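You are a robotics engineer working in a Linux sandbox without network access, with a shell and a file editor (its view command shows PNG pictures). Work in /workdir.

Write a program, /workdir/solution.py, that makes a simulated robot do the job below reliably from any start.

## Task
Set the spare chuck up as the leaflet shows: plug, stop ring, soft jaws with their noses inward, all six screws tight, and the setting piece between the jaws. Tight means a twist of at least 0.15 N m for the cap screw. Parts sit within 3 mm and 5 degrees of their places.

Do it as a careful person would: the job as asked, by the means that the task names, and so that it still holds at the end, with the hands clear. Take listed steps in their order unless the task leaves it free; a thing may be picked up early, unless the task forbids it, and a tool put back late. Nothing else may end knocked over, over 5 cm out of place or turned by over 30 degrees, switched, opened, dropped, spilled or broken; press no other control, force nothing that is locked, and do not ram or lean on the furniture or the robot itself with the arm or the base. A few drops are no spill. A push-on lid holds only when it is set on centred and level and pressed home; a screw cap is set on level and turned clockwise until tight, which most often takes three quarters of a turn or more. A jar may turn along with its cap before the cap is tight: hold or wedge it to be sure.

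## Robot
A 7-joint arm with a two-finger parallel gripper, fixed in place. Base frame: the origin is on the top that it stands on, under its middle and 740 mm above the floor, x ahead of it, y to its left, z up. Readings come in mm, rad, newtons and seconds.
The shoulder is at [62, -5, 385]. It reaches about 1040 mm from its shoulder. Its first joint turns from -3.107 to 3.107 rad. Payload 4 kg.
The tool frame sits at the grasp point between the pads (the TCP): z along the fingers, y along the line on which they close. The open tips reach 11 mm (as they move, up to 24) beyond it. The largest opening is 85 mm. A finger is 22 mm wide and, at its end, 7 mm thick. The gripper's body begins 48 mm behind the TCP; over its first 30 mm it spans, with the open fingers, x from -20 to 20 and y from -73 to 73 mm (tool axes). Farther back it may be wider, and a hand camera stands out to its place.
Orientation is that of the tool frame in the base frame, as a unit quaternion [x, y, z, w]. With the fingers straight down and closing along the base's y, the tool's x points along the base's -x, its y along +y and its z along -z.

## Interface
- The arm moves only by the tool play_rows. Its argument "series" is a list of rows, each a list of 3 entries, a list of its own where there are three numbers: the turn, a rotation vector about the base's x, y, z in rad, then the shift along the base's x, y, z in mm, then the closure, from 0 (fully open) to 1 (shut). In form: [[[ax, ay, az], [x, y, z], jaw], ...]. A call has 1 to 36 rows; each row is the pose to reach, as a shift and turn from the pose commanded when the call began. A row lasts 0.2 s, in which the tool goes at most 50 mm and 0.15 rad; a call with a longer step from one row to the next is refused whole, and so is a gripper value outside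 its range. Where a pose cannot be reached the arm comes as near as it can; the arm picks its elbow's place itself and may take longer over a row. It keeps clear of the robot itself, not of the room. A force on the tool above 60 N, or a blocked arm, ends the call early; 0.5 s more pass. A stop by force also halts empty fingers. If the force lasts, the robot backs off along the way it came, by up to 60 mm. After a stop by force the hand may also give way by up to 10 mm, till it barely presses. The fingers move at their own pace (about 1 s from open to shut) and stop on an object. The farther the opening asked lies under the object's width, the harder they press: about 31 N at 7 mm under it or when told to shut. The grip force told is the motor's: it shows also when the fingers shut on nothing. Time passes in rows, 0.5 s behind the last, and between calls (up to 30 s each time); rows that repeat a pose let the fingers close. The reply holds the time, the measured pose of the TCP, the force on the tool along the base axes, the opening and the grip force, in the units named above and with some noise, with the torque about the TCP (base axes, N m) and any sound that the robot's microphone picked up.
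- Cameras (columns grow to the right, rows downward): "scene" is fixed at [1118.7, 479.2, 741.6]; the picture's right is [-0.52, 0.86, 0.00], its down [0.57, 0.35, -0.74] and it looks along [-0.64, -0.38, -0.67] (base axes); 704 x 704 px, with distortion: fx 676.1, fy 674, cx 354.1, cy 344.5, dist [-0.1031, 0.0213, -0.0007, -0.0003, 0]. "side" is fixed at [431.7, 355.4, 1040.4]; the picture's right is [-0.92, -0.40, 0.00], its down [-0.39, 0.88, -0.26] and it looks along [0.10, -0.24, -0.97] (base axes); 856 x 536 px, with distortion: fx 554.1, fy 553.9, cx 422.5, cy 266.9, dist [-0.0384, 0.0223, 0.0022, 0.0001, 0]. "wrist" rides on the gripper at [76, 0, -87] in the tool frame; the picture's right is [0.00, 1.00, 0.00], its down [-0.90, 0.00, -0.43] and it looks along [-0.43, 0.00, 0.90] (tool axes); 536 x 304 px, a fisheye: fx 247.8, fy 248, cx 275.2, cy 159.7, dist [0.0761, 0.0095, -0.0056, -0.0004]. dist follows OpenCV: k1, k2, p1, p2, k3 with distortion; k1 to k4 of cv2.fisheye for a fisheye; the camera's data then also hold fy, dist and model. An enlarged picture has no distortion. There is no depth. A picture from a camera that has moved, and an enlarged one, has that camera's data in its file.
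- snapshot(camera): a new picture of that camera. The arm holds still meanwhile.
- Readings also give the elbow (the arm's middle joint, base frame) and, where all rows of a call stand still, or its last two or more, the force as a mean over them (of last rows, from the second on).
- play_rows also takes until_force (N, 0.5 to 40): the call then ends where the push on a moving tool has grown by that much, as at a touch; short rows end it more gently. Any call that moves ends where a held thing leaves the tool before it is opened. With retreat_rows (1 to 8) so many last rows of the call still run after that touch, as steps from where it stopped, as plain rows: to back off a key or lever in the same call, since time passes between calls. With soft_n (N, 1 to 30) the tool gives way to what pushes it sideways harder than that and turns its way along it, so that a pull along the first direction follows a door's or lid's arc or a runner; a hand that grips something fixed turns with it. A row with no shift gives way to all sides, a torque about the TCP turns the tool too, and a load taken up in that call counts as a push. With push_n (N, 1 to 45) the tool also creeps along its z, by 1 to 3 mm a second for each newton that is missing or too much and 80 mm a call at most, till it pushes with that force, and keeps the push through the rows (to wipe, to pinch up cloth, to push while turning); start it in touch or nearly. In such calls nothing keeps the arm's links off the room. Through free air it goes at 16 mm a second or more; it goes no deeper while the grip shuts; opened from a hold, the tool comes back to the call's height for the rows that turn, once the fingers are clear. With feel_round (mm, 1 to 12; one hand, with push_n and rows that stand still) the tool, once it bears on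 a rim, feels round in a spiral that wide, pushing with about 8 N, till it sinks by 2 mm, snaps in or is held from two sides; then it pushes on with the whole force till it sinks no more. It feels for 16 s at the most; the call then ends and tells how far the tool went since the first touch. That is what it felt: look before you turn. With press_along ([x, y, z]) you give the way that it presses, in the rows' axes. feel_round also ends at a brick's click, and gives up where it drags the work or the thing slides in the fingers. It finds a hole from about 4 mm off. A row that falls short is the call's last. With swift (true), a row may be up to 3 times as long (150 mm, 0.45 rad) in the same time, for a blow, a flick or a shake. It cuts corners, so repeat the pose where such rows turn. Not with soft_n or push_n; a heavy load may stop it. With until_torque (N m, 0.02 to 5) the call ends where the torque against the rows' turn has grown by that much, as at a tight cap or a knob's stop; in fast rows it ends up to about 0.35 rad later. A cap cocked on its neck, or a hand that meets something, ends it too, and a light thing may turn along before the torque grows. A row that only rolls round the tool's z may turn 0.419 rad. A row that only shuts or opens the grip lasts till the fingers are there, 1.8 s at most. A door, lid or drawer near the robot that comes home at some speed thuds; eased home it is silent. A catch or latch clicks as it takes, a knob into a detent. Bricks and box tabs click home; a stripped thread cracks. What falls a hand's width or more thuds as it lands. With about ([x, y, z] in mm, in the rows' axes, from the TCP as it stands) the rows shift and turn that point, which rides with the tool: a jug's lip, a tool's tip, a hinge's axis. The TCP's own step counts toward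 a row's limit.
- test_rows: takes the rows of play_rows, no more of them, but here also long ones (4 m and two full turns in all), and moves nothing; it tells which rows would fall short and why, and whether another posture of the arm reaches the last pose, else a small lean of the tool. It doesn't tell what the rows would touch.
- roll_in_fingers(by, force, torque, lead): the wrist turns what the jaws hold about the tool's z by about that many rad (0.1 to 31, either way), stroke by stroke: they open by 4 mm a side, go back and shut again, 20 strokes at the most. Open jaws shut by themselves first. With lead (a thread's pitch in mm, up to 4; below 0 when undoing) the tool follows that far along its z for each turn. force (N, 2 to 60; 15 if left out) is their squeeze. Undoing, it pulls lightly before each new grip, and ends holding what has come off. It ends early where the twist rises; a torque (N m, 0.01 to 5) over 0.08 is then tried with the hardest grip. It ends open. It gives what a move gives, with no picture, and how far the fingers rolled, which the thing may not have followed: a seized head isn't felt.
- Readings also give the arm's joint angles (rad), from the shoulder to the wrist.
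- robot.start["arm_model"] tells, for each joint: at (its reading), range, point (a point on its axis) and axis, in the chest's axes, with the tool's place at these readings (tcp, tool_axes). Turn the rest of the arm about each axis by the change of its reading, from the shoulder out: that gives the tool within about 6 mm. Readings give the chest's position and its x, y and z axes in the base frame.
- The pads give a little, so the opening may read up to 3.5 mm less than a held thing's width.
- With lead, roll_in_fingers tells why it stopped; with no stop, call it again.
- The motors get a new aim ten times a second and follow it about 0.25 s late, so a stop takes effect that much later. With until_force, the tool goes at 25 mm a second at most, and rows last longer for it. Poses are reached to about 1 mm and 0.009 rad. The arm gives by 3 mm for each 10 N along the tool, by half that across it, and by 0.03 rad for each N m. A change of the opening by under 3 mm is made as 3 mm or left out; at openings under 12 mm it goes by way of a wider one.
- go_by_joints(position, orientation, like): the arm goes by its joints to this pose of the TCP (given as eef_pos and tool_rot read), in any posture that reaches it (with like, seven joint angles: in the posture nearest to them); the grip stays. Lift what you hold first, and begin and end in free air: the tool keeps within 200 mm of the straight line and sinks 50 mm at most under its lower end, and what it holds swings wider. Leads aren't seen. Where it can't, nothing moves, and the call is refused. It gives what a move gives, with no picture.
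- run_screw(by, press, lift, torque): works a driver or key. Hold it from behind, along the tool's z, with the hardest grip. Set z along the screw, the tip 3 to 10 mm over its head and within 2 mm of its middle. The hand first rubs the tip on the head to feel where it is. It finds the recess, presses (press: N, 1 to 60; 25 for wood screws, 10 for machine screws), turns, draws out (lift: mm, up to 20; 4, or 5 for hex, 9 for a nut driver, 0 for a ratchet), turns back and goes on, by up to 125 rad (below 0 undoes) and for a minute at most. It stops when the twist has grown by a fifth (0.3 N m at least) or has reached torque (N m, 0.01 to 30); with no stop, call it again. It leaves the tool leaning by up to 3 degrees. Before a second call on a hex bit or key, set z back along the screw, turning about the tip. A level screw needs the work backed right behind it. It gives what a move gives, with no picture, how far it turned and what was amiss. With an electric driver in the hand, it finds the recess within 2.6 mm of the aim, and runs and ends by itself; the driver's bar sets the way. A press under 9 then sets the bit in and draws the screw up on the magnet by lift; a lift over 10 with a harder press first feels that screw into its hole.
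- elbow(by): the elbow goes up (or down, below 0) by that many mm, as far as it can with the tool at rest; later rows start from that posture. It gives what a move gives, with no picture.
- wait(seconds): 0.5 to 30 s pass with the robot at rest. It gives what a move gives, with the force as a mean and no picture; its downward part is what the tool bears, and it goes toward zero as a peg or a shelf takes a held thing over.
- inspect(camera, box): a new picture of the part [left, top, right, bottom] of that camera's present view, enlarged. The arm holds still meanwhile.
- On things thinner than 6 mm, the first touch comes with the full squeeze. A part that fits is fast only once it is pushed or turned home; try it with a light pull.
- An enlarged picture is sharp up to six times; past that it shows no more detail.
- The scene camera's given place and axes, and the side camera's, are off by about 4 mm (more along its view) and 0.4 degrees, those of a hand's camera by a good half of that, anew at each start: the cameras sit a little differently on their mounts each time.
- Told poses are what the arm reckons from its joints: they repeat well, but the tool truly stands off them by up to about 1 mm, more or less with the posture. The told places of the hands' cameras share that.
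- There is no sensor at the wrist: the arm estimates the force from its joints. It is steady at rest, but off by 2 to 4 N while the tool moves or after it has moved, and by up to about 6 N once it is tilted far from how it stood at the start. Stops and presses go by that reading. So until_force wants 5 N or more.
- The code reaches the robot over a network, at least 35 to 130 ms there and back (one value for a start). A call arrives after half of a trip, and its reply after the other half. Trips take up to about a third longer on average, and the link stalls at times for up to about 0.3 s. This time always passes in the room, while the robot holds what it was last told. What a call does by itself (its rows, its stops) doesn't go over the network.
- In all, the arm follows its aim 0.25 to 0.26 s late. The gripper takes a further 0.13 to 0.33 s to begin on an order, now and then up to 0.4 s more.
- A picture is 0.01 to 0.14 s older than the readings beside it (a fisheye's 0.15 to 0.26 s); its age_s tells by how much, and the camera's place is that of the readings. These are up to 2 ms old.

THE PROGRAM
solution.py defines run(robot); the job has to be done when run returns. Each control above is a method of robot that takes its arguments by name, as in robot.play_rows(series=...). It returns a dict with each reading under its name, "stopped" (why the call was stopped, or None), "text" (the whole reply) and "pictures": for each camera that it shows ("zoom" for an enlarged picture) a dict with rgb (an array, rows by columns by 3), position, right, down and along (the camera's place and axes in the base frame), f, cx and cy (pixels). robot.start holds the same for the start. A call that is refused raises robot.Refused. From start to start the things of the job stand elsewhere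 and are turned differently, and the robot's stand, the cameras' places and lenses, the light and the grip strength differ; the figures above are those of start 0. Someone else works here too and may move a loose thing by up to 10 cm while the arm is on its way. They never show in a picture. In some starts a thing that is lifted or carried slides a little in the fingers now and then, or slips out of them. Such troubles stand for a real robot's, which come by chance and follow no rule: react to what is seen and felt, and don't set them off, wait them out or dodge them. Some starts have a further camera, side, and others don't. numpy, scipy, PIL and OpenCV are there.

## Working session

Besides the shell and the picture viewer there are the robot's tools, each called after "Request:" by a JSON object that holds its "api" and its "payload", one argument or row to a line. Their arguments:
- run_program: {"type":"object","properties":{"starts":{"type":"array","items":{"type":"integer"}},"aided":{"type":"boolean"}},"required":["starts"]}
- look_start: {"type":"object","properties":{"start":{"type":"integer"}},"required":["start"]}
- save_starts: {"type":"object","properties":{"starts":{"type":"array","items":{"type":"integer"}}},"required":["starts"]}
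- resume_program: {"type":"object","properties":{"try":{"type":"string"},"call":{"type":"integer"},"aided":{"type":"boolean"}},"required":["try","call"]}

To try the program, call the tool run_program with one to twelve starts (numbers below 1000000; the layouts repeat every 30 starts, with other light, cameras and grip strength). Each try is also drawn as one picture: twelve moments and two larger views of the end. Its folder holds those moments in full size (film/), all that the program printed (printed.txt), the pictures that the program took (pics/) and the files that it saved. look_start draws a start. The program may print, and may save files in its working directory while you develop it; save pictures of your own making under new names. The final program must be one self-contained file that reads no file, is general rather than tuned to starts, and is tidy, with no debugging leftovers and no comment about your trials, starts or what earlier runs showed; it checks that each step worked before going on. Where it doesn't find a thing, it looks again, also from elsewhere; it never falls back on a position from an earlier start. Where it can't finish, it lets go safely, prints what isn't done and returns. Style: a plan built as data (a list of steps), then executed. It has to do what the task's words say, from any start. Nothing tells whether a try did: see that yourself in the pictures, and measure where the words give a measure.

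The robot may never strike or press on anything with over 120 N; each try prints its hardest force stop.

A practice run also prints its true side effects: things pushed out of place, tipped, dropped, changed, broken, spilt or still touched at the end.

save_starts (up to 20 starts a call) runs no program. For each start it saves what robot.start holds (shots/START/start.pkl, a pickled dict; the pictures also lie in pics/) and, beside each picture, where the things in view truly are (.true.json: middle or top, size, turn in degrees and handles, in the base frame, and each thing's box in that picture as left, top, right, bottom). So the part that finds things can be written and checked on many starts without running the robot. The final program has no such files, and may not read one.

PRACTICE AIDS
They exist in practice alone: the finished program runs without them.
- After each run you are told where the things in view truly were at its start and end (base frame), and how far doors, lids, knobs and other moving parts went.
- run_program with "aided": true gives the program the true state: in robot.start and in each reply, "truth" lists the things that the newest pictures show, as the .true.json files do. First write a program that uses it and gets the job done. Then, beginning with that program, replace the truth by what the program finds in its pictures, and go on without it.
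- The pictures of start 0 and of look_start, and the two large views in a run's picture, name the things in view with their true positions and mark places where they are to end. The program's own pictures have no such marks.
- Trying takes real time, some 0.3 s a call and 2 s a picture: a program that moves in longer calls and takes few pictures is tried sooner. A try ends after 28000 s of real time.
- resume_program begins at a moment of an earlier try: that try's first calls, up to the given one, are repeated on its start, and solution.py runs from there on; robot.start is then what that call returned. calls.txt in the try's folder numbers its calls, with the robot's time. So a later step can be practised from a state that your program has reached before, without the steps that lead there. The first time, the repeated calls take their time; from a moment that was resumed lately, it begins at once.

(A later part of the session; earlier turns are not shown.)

```bash
cd /workdir && cat src/e_finding.py src/f_planning.py
```

```text
# ---------------------------------------------------------------- finding things

BENCH_TINT = np.array([0.25, -0.28])               # log(red / green), log(blue / green)
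TINTS = {"bench": (0, 0), "steel": (-0.24, 0.27), "blue": (-0.66, 0.74), "red": (1.1, -0.1),
         "orange": (0.43, -0.48), "brass": (-0.04, -0.53), "other": (-0.55, 0.1)}
COLOURS = [*TINTS, "black"]
SURE_FIT, FAIR_FIT = 0.65, 0.45                    # shares of a thing's edges that a close picture shows in their places

# A score over 1 comes from a close look. A thing that has `fallen` may lie in any way.
Sighting = namedtuple("Sighting", "stance pose score fallen", defaults=[False])


def colour_map(view):
    """Names each pixel's colour, judged against the bench's in the same picture."""
    light = np.log(cv2.GaussianBlur(view.rgb.astype(np.float32), (0, 0), 0.8) + 4)
    tints = light[..., [0, 2]] - light[..., 1:2]
    bench, brightness = BENCH_TINT, np.log(95)
    for window in (0.12, 0.08):
        near = np.linalg.norm(tints - bench, axis=2) < window
        if near.mean() > 0.03:
            bench, brightness = np.median(tints[near], axis=0), np.median(light[..., 1][near])
    names = np.argmin([np.linalg.norm(tints - bench - tint, axis=2) for tint in TINTS.values()], axis=0)
    dark = np.isin(names, [COLOURS.index("steel"), COLOURS.index("other")]) & (light[..., 1] < brightness - 0.3)
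    return np.where(dark, COLOURS.index("black"), names)


def share(view, points, colour):
    """Which part of the points, along their last but one axis, has that colour in the picture."""
    pixels = view.project(points)
    columns, rows = np.moveaxis(np.clip(pixels.round(), 0, view.size - 1).astype(int), -1, 0)
    shown = view.shows(pixels, 0)
    return ((view.colours[rows, columns] == COLOURS.index(colour)) & shown).sum(axis=-1) / np.maximum(shown.sum(axis=-1), 0.6 * shown.shape[-1])


def colour_score(view, stance, places, yaw):
    """How well the colours fit the thing standing on the bench at each of the places."""
    top, rim, ground = (places[:, None] + points @ rot(yaw * Z).T for points in (stance.top, stance.rim, stance.ground))
    return share(view, top, stance.colour) * (1 - share(view, rim, stance.colour)) * np.minimum(share(view, ground, "bench") / 0.3, 1)


def in_sight(view, points, screens):
    return view.shows(view.project(points)) & unhidden(points, view.eye, [*view.screens, *screens])


def yaws(stance, step):
    span = 2 * np.pi / stance.turns
    count = max(1, round(span / step))
    return (np.arange(count) - count // 2) * span / count


def under_colour(view, colour, height, step, centre, reach):
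    """Places on the bench, near the centre, over which that colour would lie if it were at that height."""
    pixels = np.argwhere(view.colours[::2, ::2] == COLOURS.index(colour))[:, ::-1] * 2.0
    places = np.unique((view.on_plane(pixels, height) / step).round(), axis=0) * (step, step, 0)
    return places[np.linalg.norm((places - centre)[:, :2], axis=1) < reach]


def colour_peaks(view, stance, centre, reach, screens):
    """Level poses at which the colours suggest the thing, the likeliest first."""
    step, height = stance.half.min() / 3, stance.top[:, 2].mean()
    places = under_colour(view, stance.colour, height, step, centre, reach)
    places = places[in_sight(view, places + height * Z, screens)]
    if not len(places):
        return []
    turns = yaws(stance, 15 * DEG)
    scores = np.array([colour_score(view, stance, places, yaw) for yaw in turns])
    best, peaks = scores.max(axis=0), []
    while len(peaks) < 8 and best.max() > 0.25:
        at = best.argmax()
        peaks.append(level(*places[at], turns[scores[:, at].argmax()]))
        best[np.linalg.norm(places - places[at], axis=1) < 1.2 * stance.half.max()] = 0
    return peaks


def pin_down(view, stance, guess, reach, screens=(), turning=True):
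    """The best fit of a resting thing's edges within some reach of a guessed level pose."""
    blur = max(0.8, reach / 6, 1.5 / view.scale(guess[:3, 3]))
    turns = yaws(stance, min(2 * blur / stance.half.max(), 0.2)) if turning else [0.0]
    guesses = best_guesses(view, stance.shape, [guess @ level(0, 0, 0, yaw) @ stance.rest for yaw in turns],
                           grid(X, Y, reach, blur / 1.5), blur, [*view.screens, *screens], keep=4)
    return best_fit(refine(view, stance.shape, start, screens=screens) for start in guesses)


def footing(stance, place):
    """The level pose under a resting thing."""
    frame = place @ inverse(stance.rest)
    return level(*frame[:3, 3], heading(frame[:3, 0]))


def sightings(view, stance, centre, reach, screens=()):
    """Where the picture shows things in this stance, the surest first."""
    found = []
    for peak in colour_peaks(view, stance, centre, reach, screens):
        fit = pin_down(view, stance, peak, 0.6 * stance.half.min() + 3, screens)
        foot = footing(stance, fit.pose)
        score = fit.quality * colour_score(view, stance, foot[None, :3, 3], heading(foot[:3, 0]))[0]
        found.append(Sighting(stance, fit.pose, score))
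    return sorted(found, key=lambda sighting: -sighting.score)


def find_leaflet(view, centre):
    """The leaflet's pose and how well its drawings and its lower edge fit there."""
    anchor = LEAFLET_SPOTS[0][1][0]
    places = under_colour(view, "brass", anchor[2], 4, centre, 600)
    best = Fit(None, 0.0)
    for yaw in np.arange(0, 360, 1.5) * DEG if len(places) else ():
        origins = places - rot(yaw * Z) @ (anchor * (1, 1, 0))
        scores = np.prod([(share(view, origins[:, None] + spots @ rot(yaw * Z).T, colour) + 0.2) / 1.2
                          for colour, spots in LEAFLET_SPOTS], axis=0)
        if scores.max() > best.quality:
            best = Fit(level(*origins[scores.argmax()], yaw), scores.max())
    return best


def fit_in_fingers(view, shape, expected, tool):
    """Fits a held thing, which may have slid and turned in the plane of the pads."""
    across, closing, along = tool[:3, :3].T
    guesses = [turned(expected, degrees * DEG * closing, carry(tool, 15 * Z)) for degrees in np.arange(-16, 16.1, 2)]
    guesses = [expected, *best_guesses(view, shape, guesses, grid(across, along, 14, 1.0), 1.2, view.screens, keep=2)]
    fits = [refine(view, shape, guess, IN_THE_PADS, tool[:3, :3]) for guess in guesses]
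    return max(fits, key=lambda fit: fit.quality + 0.08 * (fit is fits[0]))


def likeliest_slide(view, point, shift, depth_doubt):
    """Weighs the shift that one picture shows: its depth is in doubt, and a held thing mostly slides downward."""
    ray, likely = unit(point - view.eye), np.diag([0.5, 0.5, 4.0]) ** 2
    return likely @ np.linalg.solve(likely + 0.3 ** 2 * np.eye(3) + depth_doubt ** 2 * np.outer(ray, ray), shift)


def anchor(sighting):
    return carry(sighting.pose, sighting.stance.anchor)


def edge_peaks(view, stance, centre, reach, bodies):
    """Sightings of the thing on the bench or on top of a body, wherever its colour and its edges suggest it."""
    step, scale = np.clip(stance.half.min() / 4, 1.6, 3), view.scale(centre)
    rest = shifted(stance.rest, -carry(stance.rest, stance.anchor) * (1, 1, 0))
    places = centre * (1, 1, 0) + grid(X, Y, reach, step)
    places[:, 2] = terrain(places, bodies)
    anchors = places + carry(rest, stance.anchor)
    gaps = np.ones((1 + int(stance.half.min() * scale),) * 2, np.uint8)
    coloured = cv2.morphologyEx((view.colours == COLOURS.index(stance.colour)).astype(np.uint8), cv2.MORPH_CLOSE, gaps)
    likely = np.concatenate([sample(coloured, pixels) for pixels in np.array_split(view.project(anchors), 16)]) > 0
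    likely &= places[:, 2] < 115
    places = places[likely][in_sight(view, anchors[likely], bodies)]
    field, found = view.edge_field(1.3 * step * scale), []
    tiles = (places / 50).round()
    for tile in np.unique(tiles, axis=0):
        own = places[(tiles == tile).all(axis=1)]
        guesses = [level(*own.mean(axis=0), yaw) @ rest for yaw in yaws(stance, 2.5 * step / stance.half.max())]
        scores = np.array([edge_scores(view, field, stance.shape, guess, own - own.mean(axis=0), most=90) for guess in guesses])
        turn, at = np.unravel_index(scores.argmax(), scores.shape)
        found.append(Sighting(stance, shifted(guesses[turn], own[at] - own.mean(axis=0)), scores.max()))
    return found


def attitudes(shape, step=15 * DEG):
    """Turns that cover all the ways in which the shape may lie."""
    angles = []
    for tip in np.arange(0, np.pi + 0.01, step):
        spins = np.linspace(0, 2 * np.pi, 1 if shape.round else max(1, round(2 * np.pi * np.sin(tip) / step)), endpoint=False)
        angles += [(yaw, tip, spin) for yaw in np.arange(0, 2 * np.pi - 0.01, step) for spin in spins]
    return Rotation.from_euler("ZYZ", angles).as_matrix()


def daylight(shape, place, bodies):
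    """The gap under a thing in that pose; below zero where it would stick in the bench or in a body."""
    points = carry(place, shape.points)
    return min(points[:, 2].min(), clearance(points, bodies), clearance(carry(place, [shape.middle]), bodies))


def level_fit(view, sighting, bodies):
    """The thing near the sighting, in whichever stance it fits best as it rests on a level top."""
    pixel, found = view.project(anchor(sighting)[None]), []
    supports = {round(footing(sighting.stance, sighting.pose)[2, 3]), round(float(terrain(anchor(sighting), bodies)))}
    for stance, support in itertools.product(stances_of(sighting.stance.name), supports):
        rest = shifted(stance.rest, -carry(stance.rest, stance.anchor) * (1, 1, 0))
        place = view.on_plane(pixel, support + carry(rest, stance.anchor)[2])[0]
        guesses = [level(*place[:2], support, yaw) @ rest for yaw in yaws(stance, 4 / stance.half.max())]
        fit = best_fit(refine(view, stance.shape, guess, screens=bodies)
                       for guess in best_guesses(view, stance.shape, guesses, grid(X, Y, 11, 1.3), 2.0, view.screens))
        found.append(Sighting(stance, fit.pose, fit.quality * (abs(daylight(stance.shape, fit.pose, bodies)) < 2)))
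    return max(found, key=lambda seen: seen.score)


def resting_fit(view, shape, place, bodies, blur):
    """Fits a thing in any attitude, at the depth at which it touches what it lies on."""
    ray = unit(carry(place, shape.middle) - view.eye)
    for reaches in ((2 * blur, 2 * blur, blur), (2.0, 1.2), (0.7, 0.5)):
        fit = refine(view, shape, place, AT_ONE_DEPTH, rot(swing(Z, ray)), bodies, reaches)
        place = fit.pose
        for step in (16, 8, 4, 2, 1, 0.5, 0.25):
            place = shifted(place, np.sign(daylight(shape, place, bodies)) * step * ray)
    return Fit(place, fit.quality * (gap(place, fit.pose)[0] < 4))


def leaning_fit(view, sighting, bodies, guesses):
    """The thing near the sighting, however it leans; its stance is the one that comes nearest."""
    shape = sighting.stance.shape
    fit = best_fit(resting_fit(view, shape, guess, bodies, 2.0) for guess in guesses)
    if fit.quality < SURE_FIT + 0.1:
        blur = 1 + shape.radius / 18
        guesses = [pose(anchor(sighting) - axes @ sighting.stance.anchor, axes) for axes in attitudes(shape)]
        guesses = best_guesses(view, shape, guesses, grid(*view.pose[:3, :2].T, 5 * blur, blur), blur, keep=10)
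        fit = best_fit([fit, *(resting_fit(view, shape, guess, bodies, blur) for guess in guesses)])

    def upright_share(stance):
        """The cosine of the lean from that stance."""
        up, own = fit.pose[2, :3], stance.rest[2, :3]
        return np.cos(np.arccos(up[2]) - np.arccos(own[2])) if shape.round else up @ own

    stance = max(stances_of(sighting.stance.name, in_holes=True), key=upright_share)
    spin = heading(fit.pose[2, :3]) - heading(stance.rest[2, :3]) if shape.round else 0
    return Sighting(stance, fit.pose @ level(0, 0, 0, spin), fit.quality)


def identify(view, sighting, bodies):
    """How the thing near a sighting lies: flat on a level top, unless another way fits clearly better."""
    flat = level_fit(view, sighting, bodies)
    leaning = leaning_fit(view, sighting, bodies, [sighting.pose, flat.pose]) if flat.score < SURE_FIT + 0.1 else flat
    return leaning if leaning.score > flat.score + 0.1 else flat

# ---------------------------------------------------------------- what stands where, and how to take hold of it

STAND_OFF = 45.0                                   # from where the hand looks at a thing to where it grips it
CARRYING_HEIGHT = 52.0                             # of a load's underside: just over the loose parts
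TILTS = [0] + [sign * degrees for degrees in (6, 12, 18, 24, 30, 38, 46, 54) for sign in (1, -1)]

# A way to hold a thing: the tool's pose in the thing's frame, the width gripped, the opening to come in with,
# and a rank that is higher for a poorer hold.
Hold = namedtuple("Hold", "tool width opening rank")

# Where a thing is to go, in which stance: it is guided over the last `entry` mm, let go `drop` mm over its place,
# and has to end within `play` mm of it. `turns` counts the turns about the vertical that are as good as this one.
Seat = namedtuple("Seat", "stance place turns entry drop play")


def variants(shape, place, turns):
    return [turned(place, 2 * np.pi * k / turns * Z, carry(place, shape.middle * Z)) for k in range(turns)]


@functools.cache
def holds(stance):
    """All ways to hold a thing that rests like this; the pads close level and may lean along their width."""
    found = []
    for (rank, grip), degrees in itertools.product(enumerate(stance.grips), TILTS):
        if abs(degrees) > grip.lean:
            continue
        tilt = degrees * DEG
        sine, cosine = abs(np.sin(tilt)), np.cos(tilt)
        from_end = max((grip.depth - 11 * sine) / cosine, 0.6 * grip.depth)
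        off_middle = np.sign(tilt) * (11 - (grip.depth - from_end * cosine) / max(sine, 1e-6))
        for way in grip.ways or np.arange(24) * 15 * DEG:
            axes = hand_axes(way - np.pi / 2, tilt)
            tool = pose(carry(stance.rest, grip.point) + axes @ (off_middle, 0, from_end - tip_reach(grip.width)), axes)
            opening = min(grip.width + (9 if grip.width < 15 else 14), 85)
            found.append(Hold(inverse(stance.rest) @ tool, grip.width, opening, 4 * rank))
    return found


def backed(tool, distance):
    return shifted(tool, -distance * tool[:3, 2])


def strain(linkage, tool):
    """How awkward a pose is for the arm; infinite where it is out of reach."""
    joints, tilt = linkage.posture(tool), angle_between(-Z, tool[:3, 2]) / DEG
    if joints is None or tilt > max(TILTS) + 3:
        return np.inf
    return tilt / (6 if tool[2, 0] > 0 else 8) + max(tilt - 38, 0) / 2 + 8 * max(0.6 - joints[3], joints[3] - 2.48, 0) + 0.3 * abs(joints[6]) + abs(joints[2])


def crowding(linkage, stations, bodies):
    """How tight it is for the hand at these (pose, opening); infinite where it does not fit or reach."""
    hand = np.vstack([carry(tool, hand_points(opening)) for tool, opening in stations])
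    if hand[:, 2].min() < 1 or any(linkage.posture(tool) is None for tool, _ in stations[1:]):
        return np.inf
    room = clearance(hand, bodies, 10)
    return (10 - room) ** 2 / 25 if room > 0.8 else np.inf


def cheapest(options, rough_cost, further_cost):
    """The option with the least sum of two costs, or None; the second is only worked out where it can matter."""
    best, least = None, np.inf
    for cost, option in sorted(((rough_cost(option), option) for option in options), key=lambda entry: entry[0]):
        if cost >= least:
            break
        cost += further_cost(option)
        if cost < least:
            best, least = option, cost
    return best


def best_variant(linkage, seat, hold, bodies):
    """The turn of the seat that is handiest with this hold, or None."""
    def tool(place, height):
        return shifted(place, (seat.drop + height) * Z) @ hold.tool

    return cheapest(variants(seat.stance.shape, seat.place, seat.turns), lambda place: strain(linkage, tool(place, 0)), lambda place: crowding(
        linkage, [(tool(place, 0), hold.width), (tool(place, 0), hold.width + 7), (tool(place, STAND_OFF), hold.width + 7)], bodies))


def choose_hold(linkage, sighting, seat, bodies, near):
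    """The handiest hold that also serves the seat, or None; holds turned like the pose `near` are preferred."""
    def rough_cost(hold):
        tool = sighting.pose @ hold.tool
        return hold.rank + strain(linkage, tool) + 0.5 * min(gap(tool, near)[1], 1)

    def further_cost(hold):
        tool = sighting.pose @ hold.tool
        cost = crowding(linkage, [(tool, hold.opening), (tool, hold.width), (backed(tool, 15), hold.opening),
                                  (backed(tool, STAND_OFF), hold.opening), (shifted(tool, 40 * Z), hold.width)], bodies)
        place = best_variant(linkage, seat, hold, bodies) if cost < np.inf else None
        return np.inf if place is None else cost + 0.4 * strain(linkage, shifted(place, seat.drop * Z) @ hold.tool)

    return cheapest(holds(sighting.stance), rough_cost, further_cost)


class Bench:
    """What is known of the things on the bench. Its frame lies under the chuck, with y towards the front edge."""

    def __init__(self):
        self.frame = None
        self.fixed = [Solid(corners) for corners in ROBOT_STAND]
        self.fitted = []
        self.loose = []
        self.in_holes = []                         # the screws and the key, as they stand in their holders

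    def bodies(self, without=()):
        others = [seen for seen in self.loose if not any(seen is left_out for left_out in without)]
        return self.fixed + self.fitted + [body for seen in others for body in seen.stance.shape.bodies(seen.pose)]

    def known(self, name):
        """The sightings of things with this name, the surest first."""
        return sorted((seen for seen in self.loose if seen.stance.name == name), key=lambda seen: -seen.score)

    def forget(self, sighting):
        self.loose = [seen for seen in self.loose if seen is not sighting]

    def note(self, sighting):
        """Takes in a sighting, unless a surer one fills its place."""
        def covers(one, other):
            top = carry(inverse(footing(other.stance, other.pose)) @ footing(one.stance, one.pose), one.stance.top)
            return (np.abs(top[:, :2]) < 0.8 * other.stance.half).all(axis=1).any()

        def piled(one, other):
            return max(one.score, other.score) > 1 and min(one.score, other.score) > 0.45 and apart(one.pose, other.pose) > 14

        rivals = [seen for seen in self.loose if (covers(seen, sighting) or covers(sighting, seen)) and not piled(seen, sighting)]
        if all(seen.score < sighting.score for seen in rivals):
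            self.loose = [seen for seen in self.loose if not any(seen is rival for rival in rivals)] + [sighting]

    def scan(self, view, stances):
        """Notes the things that a wide picture shows on the bench."""
        for stance in stances:
            for sighting in sightings(view, stance, self.frame[:3, 3], 600, self.bodies(without=self.known(stance.name))):
                if sighting.score > 0.3 and clearance(carry(sighting.pose, [stance.shape.middle]), self.fixed) > 2:
                    self.note(sighting)

    def free_spots(self, sighting, linkage):
        """Places with room to put a thing down and grip it anew, the handiest first."""
        bodies, room = self.bodies(without=[sighting]), sighting.stance.shape.radius + 25
        spots = [carry(self.frame, (x, y, 0)) for x in range(-340, 341, 40) for y in range(-120, 121, 40)]
        rooms = [clearance(spot + np.array([5 * Z, 60 * Z]), bodies, room + 40) for spot in spots]
        costs = [abs(np.linalg.norm((spot - linkage.shoulder)[:2]) - 560) + 0.3 * np.linalg.norm(spot - anchor(sighting)) - 2 * free
                 for spot, free in zip(spots, rooms)]
        return [spots[at] for at in np.argsort(costs) if rooms[at] > room]

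    def targets(self, sighting, seat, linkage):
        """Where a thing may be put next, the most direct first: its seat, or a free spot on which to grip it anew."""
        yield seat
        if seat.entry > seat.drop + 10:
            yield seat._replace(drop=seat.drop + 7)
        stances, quarters = stances_of(sighting.stance.name), sighting.stance.quarters
        spots = self.free_spots(sighting, linkage)[:5:2]
        for drop, spot, stance in itertools.product((0, 6, 12), spots, stances):
            if stance.quarters == quarters - 1:
                yield Seat(stance, level(*spot) @ stance.rest, 24, drop, drop, 8)
        for drop, spot, aside in itertools.product((0, 6), spots, (60, -60, 0, 100, -100)):
            stance = sighting.stance if sighting.stance in stances else stances[0]
            yaw = heading(linkage.shoulder - spot) - heading(stance.rest[:3, 2]) + aside * DEG
            yield Seat(stance, level(*spot, yaw) @ stance.rest, 1, drop, drop, 8)

    def route(self, start, end, radius):
        """Up to two places by which to carry a load, so that it is over bare bench for as much of the way as may be."""
        bodies, footprint = self.bodies(), np.vstack([np.zeros(3), circle((0, 0, 0), radius, 6)[0]])

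        def risk(first, last):
            points = line(first, last, 10)[0]
            uneven = np.ptp(terrain(points[:, None] + footprint, bodies), axis=1)
            return (3 + np.minimum(uneven, 30) + 30 * (carry(inverse(self.frame), points)[:, 1] > FRONT_MARGIN)).sum()

        start, end = start * (1, 1, 0), end * (1, 1, 0)
        feet = [foot for reach in (80, 115, 150) for foot in circle(end, reach, 12)[0]
                if terrain(circle(foot, radius + 20, 16)[0], bodies).max() < 15]
        routes = [[foot] if not aside else [(start + foot) / 2 + aside * np.cross(Z, unit(foot - start)), foot]
                  for foot in feet for aside in (0, 45, -45, 90, -90)]
        return min([[], *routes], key=lambda route: 15 * len(route) + sum(map(risk, [start, *route], [*route, end]))
                   + (200 if not route and terrain(end, bodies) > CARRYING_HEIGHT else 0))
```

```bash
cd /workdir && cat src/g_handling.py
```

```text
# ---------------------------------------------------------------- handling

Load = namedtuple("Load", "stance hold")
SURE_FIT, FAIR_FIT = 0.65, 0.45                    # shares of a thing's edges that a close picture shows in their places
OFFSETS = 0.9 * np.array([0 * X, X, -X, Y, -Y, 2 * X, -2 * X])


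class Mover:
    """Moves the hand and its load over the bench."""

    def __init__(self, robot):
        self.arm, self.bench = Arm(robot), Bench()
        self.home = self.arm.aim
        self.load = None
        self.astray = None                         # the last known place of a thing that has gone missing

    @property
    def held(self):
        """The pose of what the fingers hold."""
        return self.arm.tool @ inverse(self.load.hold.tool)

    def correct_hold(self, tool):
        """Takes in that the tool has this pose in the frame of the held thing."""
        self.load = self.load._replace(hold=self.load.hold._replace(tool=tool))

    def check_grip(self):
        if self.load and self.arm.opening < self.load.hold.width - 4:
            (stance, hold), self.astray, self.load = self.load, carry(self.held, self.load.stance.anchor), None
            self.arm.grip(hold.width + 7)
            raise Slip(f"the {stance.name} slipped out of the fingers")

    def expect_free(self, stopped):
        """Checks that a move met nothing and lost nothing."""
        if stopped:
            self.arm.rest()
        self.check_grip()
        if stopped:
            raise Trouble(f"the arm was stopped: {stopped}")

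    def outline(self):
        """Points all over the hand and its load, in the tool frame."""
        points = hand_points(self.arm.opening)
        if self.load:
            points = np.vstack([points, carry(inverse(self.load.hold.tool), self.load.stance.shape.points[::3])])
        return points

    def raised(self, tool, height):
        """The pose drawn back until the hand and its load are at that height, or None if that cannot be done."""
        points, bodies, linkage = self.outline(), self.bench.bodies(), self.arm.linkage
        rise = height - carry(tool, points)[:, 2].min()
        if rise <= 2:
            return tool
        inward = unit((linkage.shoulder - tool[:3, 3]) * (1, 1, 0))
        room = min(clearance(carry(tool, points), bodies) - 1, 5)
        for way in (Z, -tool[:3, 2], Z + 0.5 * inward, Z - 0.5 * inward):
            path = [shifted(tool, share * rise * way / max(way[2], 0.3)) for share in (0.25, 0.5, 0.75, 1)]
            if all(linkage.posture(step) is not None and clearance(carry(step, points), bodies) > room for step in path):
                return path[-1]
        return None

    def free_between(self, first, last):
        """Whether a move from one set of joint angles to another keeps clear of everything."""
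        points, bodies = self.outline(), self.bench.bodies()
        for share in np.linspace(0, 1, 6 + int(25 * np.abs(last - first).max())):
            hand = carry(self.arm.linkage.forward(first + share * (last - first)), points)
            if hand[:, 2].min() < 44 or clearance(hand, bodies) < 10:
                return False
        return True

    def ways(self, goal):
        """Ways to a pose or to one over it, the lowest and plainest first: where to rise to, and where to go from there."""
        halts = [pose(carry(self.bench.frame, (0, 60, 280)), hand_axes(yaw * DEG)) for yaw in range(0, 360, 60)]
        for between_ends in ([[]], [[halt] for halt in halts]):
            for height in (0, CARRYING_HEIGHT, 70, 100, 128, 150, 180, 230, 290, 350):
                start, end = self.raised(self.arm.aim, height), self.raised(goal, height)
                if start is not None and end is not None:
                    yield from ((start, [*halt, end]) for halt in between_ends)

    def cross(self, goal):
        """Goes to a pose, or to one over it, no higher than it takes to pass what stands between."""
        arm = self.arm
        for start, poses in self.ways(goal):
            postures = [arm.linkage.posture(tool) for tool in poses]
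            if all(joints is not None for joints in postures) and all(
                    map(self.free_between, [arm.linkage.follow(arm.joints, start), *postures], postures)):
                if start is not arm.aim:
                    self.expect_free(arm.move(start))
                for tool, joints in zip(poses, postures):
                    self.expect_free(arm.swing_to(tool, joints))
                return
        raise Trouble("there is no free way for the hand")

    def travel(self, goal):
        self.cross(goal)
        if gap(self.arm.aim, goal)[0] > 0.01:
            self.expect_free(self.arm.move(goal, rests=1))

    def bring(self, goal):
        """Travels with a load, low and over bare bench as far as may be, so that it would land flat if it slipped."""
        arm, (stance, hold) = self.arm, self.load
        middle = carry(inverse(hold.tool), stance.shape.middle)
        start, end = carry(arm.aim, middle), carry(goal, middle)
        if np.linalg.norm((end - start)[:2]) > 80 and carry(self.held, stance.shape.corners)[:, 2].min() < 80:
            for place in self.bench.route(start, end, stance.half.max()):
                height = CARRYING_HEIGHT - carry(goal, self.outline())[:, 2].min()
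                halt = shifted(goal, (place - end) * (1, 1, 0) + height * Z)
                if arm.linkage.posture(halt, spare=15) is not None:
                    self.cross(halt)
        self.travel(goal)

    def overlook(self, point, distance):
        """A wide picture of the bench round a point, from the hand's camera; None if the arm cannot get there."""
        arm, bodies, options = self.arm, self.bench.bodies(), []
        for tilt, yaw in itertools.product((25, 10, 40, -5), range(0, 360, 30)):
            camera = pose(axes=hand_axes(yaw * DEG, tilt * DEG)) @ arm.mount
            tool = pose(point - distance * camera[:3, 2], camera[:3, :3]) @ inverse(arm.mount)
            joints = arm.linkage.posture(tool, spare=15)
            if joints is not None and clearance(carry(tool, hand_points(85)), bodies, 25) >= 25:
                options.append((np.abs(joints - arm.joints).max() + abs(tilt - 25) / 10, tool))
        if not options:
            return None
        self.travel(min(options, key=lambda option: option[0])[1])
        arm.grip(85)
        return arm.look(point, 0.65 * distance)


class Handler(Mover):
    """Finds, takes and sets down things."""

    def close_look(self, sighting):
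        return self.arm.look(carry(sighting.pose, sighting.stance.shape.middle), sighting.stance.shape.radius + 18)

    def search(self, name, point, distance=340):
        """Looks round a point from above and notes the thing if it is there, however it lies."""
        point = np.array([*point[:2], min(terrain(point, self.bench.bodies()), FACE)])
        view, bodies = self.overlook(point, distance), self.bench.bodies()
        if view is None:
            return
        for hole in self.bench.in_holes:
            if hole.stance.name == name and np.linalg.norm((anchor(hole) - point)[:2]) < 90 and clearance(anchor(hole)[None], bodies) > 0:
                fit = pin_down(self.close_look(hole), hole.stance, footing(hole.stance, hole.pose), 5, bodies)
                if fit.quality > SURE_FIT:
                    self.bench.note(Sighting(hole.stance, fit.pose, 1 + fit.quality))
                    return
        peaks = [peak for stance in stances_of(name) for peak in edge_peaks(view, stance, point, 0.6 * distance, bodies)]
        peaks.sort(key=lambda peak: np.linalg.norm((anchor(peak) - point)[:2]) / 1500 - peak.score)
        seen = []
        for peak in peaks:
            if len(seen) < 6 and all(np.linalg.norm((anchor(peak) - anchor(other))[:2]) > 20 for other, _ in seen):
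                seen.append((peak, self.close_look(peak)))
                found = level_fit(seen[-1][1], peak, bodies, 9)
                if found.score > SURE_FIT:
                    self.bench.note(found._replace(score=1 + found.score, fallen=True))
                    return
        for peak, view in seen[:3]:
            found = leaning_fit(view, peak, bodies)
            if found.score > FAIR_FIT:
                self.bench.note(found._replace(score=1 + found.score, fallen=True))
                return

    def lookouts(self, name):
        """Looks for a thing all over the bench, one picture at a time."""
        arm, bench = self.arm, self.bench
        self.travel(self.home)
        for camera in arm.corrections:
            bench.scan(arm.snapshot(camera), stances_of(name))
            yield True
        for x, y in ((0, 0), (170, 120), (-170, 120), (-200, -80), (200, -80), (0, 170), (0, -150), (360, 80), (360, -120), (-340, 30)):
            self.search(name, carry(bench.frame, (x, y, 0)))
            yield True

    def candidates(self, name):
        """Sightings of the thing, for as long as more can be found; one that has gone astray is sought first."""
        further = self.lookouts(name)
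        while True:
            if self.astray is not None:
                point, self.astray = self.astray, None
                self.search(name, point, 280)
            if self.bench.known(name):
                yield self.bench.known(name)[0]
            elif not next(further, False):
                return

    def examine(self, sighting):
        """A close look at a sighting, which is corrected, or dropped if the thing is not there."""
        stance, view = sighting.stance, self.close_look(sighting)
        self.bench.forget(sighting)
        bodies, fallen = self.bench.bodies(), sighting.fallen or stance in TOPPLED
        fit = pin_down(view, stance, footing(stance, sighting.pose), min(stance.half.min() + 1, 14), bodies)
        found = Sighting(stance, fit.pose, fit.quality)
        if fallen:
            fit = refine(view, stance.shape, sighting.pose, ANYHOW, screens=bodies, reaches=(4, 4, 2.0, 1.2, 0.7, 0.5))
            if fit.quality > found.score + 0.1 and abs(daylight(stance.shape, fit.pose, bodies)) < 3:
                found = Sighting(stance, fit.pose, fit.quality)
        if FAIR_FIT * (not fallen) < found.score < SURE_FIT:
            others = [level_fit(view, sighting, bodies, 12), leaning_fit(view, sighting, bodies)]
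            found = max(found, *others, key=lambda seen: seen.score + 0.05 * (seen is found))
        if found.score < FAIR_FIT:
            self.astray = anchor(sighting)
            return None
        found = found._replace(score=1 + found.score, fallen=fallen)
        self.bench.note(found)
        return found

    def plan_hold(self, sighting, seat):
        """A hold on the thing and the most direct target that it serves, or None."""
        arm, bodies, stance = self.arm, self.bench.bodies(without=[sighting]), sighting.stance
        for target in self.bench.targets(sighting, seat, arm.linkage):
            for place in variants(stance.shape, sighting.pose, 2 if stance.quarters and stance.turns == 2 else 1):
                hold = choose_hold(arm.linkage, sighting._replace(pose=place), target, bodies, arm.aim)
                if hold:
                    return place, hold, target
        return None

    def approach(self, sighting, seat):
        """Brings the open hand over a thing. Gives its exact sighting, a hold and the target served, or None."""
        arm = self.arm
        for looks in range(5):
            plan = self.plan_hold(sighting, seat)
            if plan is None:
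                break
            place, hold, target = plan
            stand_off = backed(place @ hold.tool, STAND_OFF)
            distance, angle = gap(arm.aim, stand_off)
            if looks and distance < 20 * looks and angle < 20 * DEG:
                self.bench.forget(sighting)
                return sighting._replace(pose=place), hold, target
            self.travel(stand_off)
            arm.grip(hold.opening)
            sighting = self.examine(sighting)
            if sighting is None:
                return None
        self.bench.forget(sighting)
        return None

    def take(self, sighting, hold):
        arm, stance = self.arm, sighting.stance
        tool = sighting.pose @ hold.tool
        if abs(arm.opening - hold.opening) > 3:
            arm.grip(hold.opening)
        if gap(arm.aim, backed(tool, STAND_OFF))[1] > 3 * DEG:
            self.expect_free(arm.move(backed(tool, STAND_OFF)))
        touched = arm.feel_to(backed(tool, 32), tool)
        if not touched:
            arm.grip(0)
        if touched or not -3.5 < arm.opening - hold.width < 2:
            arm.grip(hold.opening)
            arm.move(backed(tool, STAND_OFF))
            self.astray = anchor(sighting)
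            raise Trouble(f"the fingers did not get hold of the {stance.name}")
        self.load = Load(stance, hold._replace(tool=hold.tool @ pose((inverse(tool) @ arm.tool)[:3, 3] * (1, 0, 1))))
        lowest = carry(sighting.pose, stance.shape.corners)[:, 2].min()
        self.expect_free(arm.move(shifted(tool, np.clip(CARRYING_HEIGHT - lowest, 25, 40) * Z), speed=75))

    def fetch(self, name, seat):
        """Gets a thing of that name into the fingers, held so that it can be put on the seat."""
        if self.load and best_variant(self.arm.linkage, seat, self.load.hold, self.bench.bodies()) is not None:
            return seat
        if self.load:
            self.put_aside()
        for sighting in itertools.islice(self.candidates(name), 12):
            found = self.approach(sighting, seat)
            if found:
                sighting, hold, target = found
                self.take(sighting, hold)
                if target.place is seat.place:
                    return target
                self.bench.note(Sighting(target.stance, self.set_down(target), 2, True))
        raise Trouble(f"no {name} was found that the hand can take")

    def put_aside(self):
        """Sets what the fingers hold down on a free spot."""
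        linkage, (stance, hold) = self.arm.linkage, self.load
        for spot, other in itertools.product(self.bench.free_spots(Sighting(stance, self.held, 0), linkage), stances_of(stance.name)):
            target = Seat(other, level(*spot) @ other.rest, 24, 6, 6, 8)
            if best_variant(linkage, target, hold, self.bench.bodies()) is not None:
                self.bench.note(Sighting(other, self.set_down(target), 2, True))
                return

    def check_hold(self):
        """Measures how the thing lies in the fingers."""
        arm, stance = self.arm, self.load.stance
        view = arm.look(carry(self.held, stance.shape.middle), stance.shape.radius + 12)
        self.check_grip()
        fit, point = fit_in_fingers(view, stance.shape, self.held, arm.tool), carry(self.held, stance.anchor)
        if fit.quality > FAIR_FIT:
            turn = rotvec((fit.pose @ inverse(self.held))[:3, :3])
            slide = likeliest_slide(view, point, carry(fit.pose, stance.anchor) - point, 45 / stance.shape.radius)
            place = shifted(turned(self.held, turn if np.linalg.norm(turn) > 2.5 * DEG else turn / 2, point), slide)
            self.correct_hold(inverse(place) @ arm.tool)

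    def set_down(self, seat):
        """Puts what the fingers hold on the seat and lets go. Gives the pose meant."""
        arm, (stance, hold) = self.arm, self.load
        place = best_variant(arm.linkage, seat, hold, self.bench.bodies())
        if place is None:
            raise Trouble(f"the {stance.name} is not held so that it can be set down")

        def over(height, offset=np.zeros(3)):
            tool = shifted(place, height * Z) @ self.load.hold.tool
            return shifted(tool, rot((heading(tool[:3, 1]) - np.pi / 2) * Z) @ offset)

        try:
            self.bring(over(seat.entry + 13))
            for offset in OFFSETS:
                if stance is not KEY_IN_STAND:
                    self.check_hold()
                self.expect_free(arm.move(over(seat.entry + 13, offset), over(seat.entry + 4, offset), speed=40, rests=1))
                arm.feel_to(over(seat.drop or -2.5, offset), force=8, speed=15)
                self.check_grip()
                if (self.held - place)[2, 3] < seat.drop + seat.play:
                    break
                self.expect_free(arm.move(over(seat.entry + 13, offset), rests=1))
            else:
                raise Trouble(f"the {stance.name} does not go into its place")
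        except Slip:
            if np.linalg.norm((self.astray - carry(place, stance.anchor))[:2]) > 15:
                raise
        self.load = self.astray = None
        arm.grip(hold.width + 7)
        self.expect_free(arm.move(shifted(arm.aim, STAND_OFF * Z), rests=1))
        return place

    def confirm(self, seat, place):
        """Checks that a thing that was set down sits in its place; if it does not, it counts as loose again."""
        arm, shape, bodies = self.arm, seat.stance.shape, self.bench.bodies()
        for lift in (0, 25):
            if lift:
                self.expect_free(arm.move(shifted(arm.aim, lift * Z)))
                arm.grip(85)
            view = self.close_look(Sighting(seat.stance, place, 1))
            guesses = [place, *best_guesses(view, shape, [place], grid(X, Y, 5, 0.7), 1.0, [*view.screens, *bodies])]
            fit = best_fit(refine(view, shape, guess, NEARLY_LEVEL, screens=bodies) for guess in guesses)
            miss, ray = (fit.pose - place)[:3, 3], unit(place[:3, 3] - view.eye)
            near = np.linalg.norm(miss - 0.6 * (miss @ ray) * ray) < seat.play
            if fit.quality > FAIR_FIT and near and angle_between(fit.pose[:3, 2], Z) < 3 * DEG:
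                self.bench.fitted += shape.bodies(place)
                return
        self.bench.note(Sighting(seat.stance, place, 2, True))
        raise Trouble(f"the {seat.stance.name} does not sit in its place")
```

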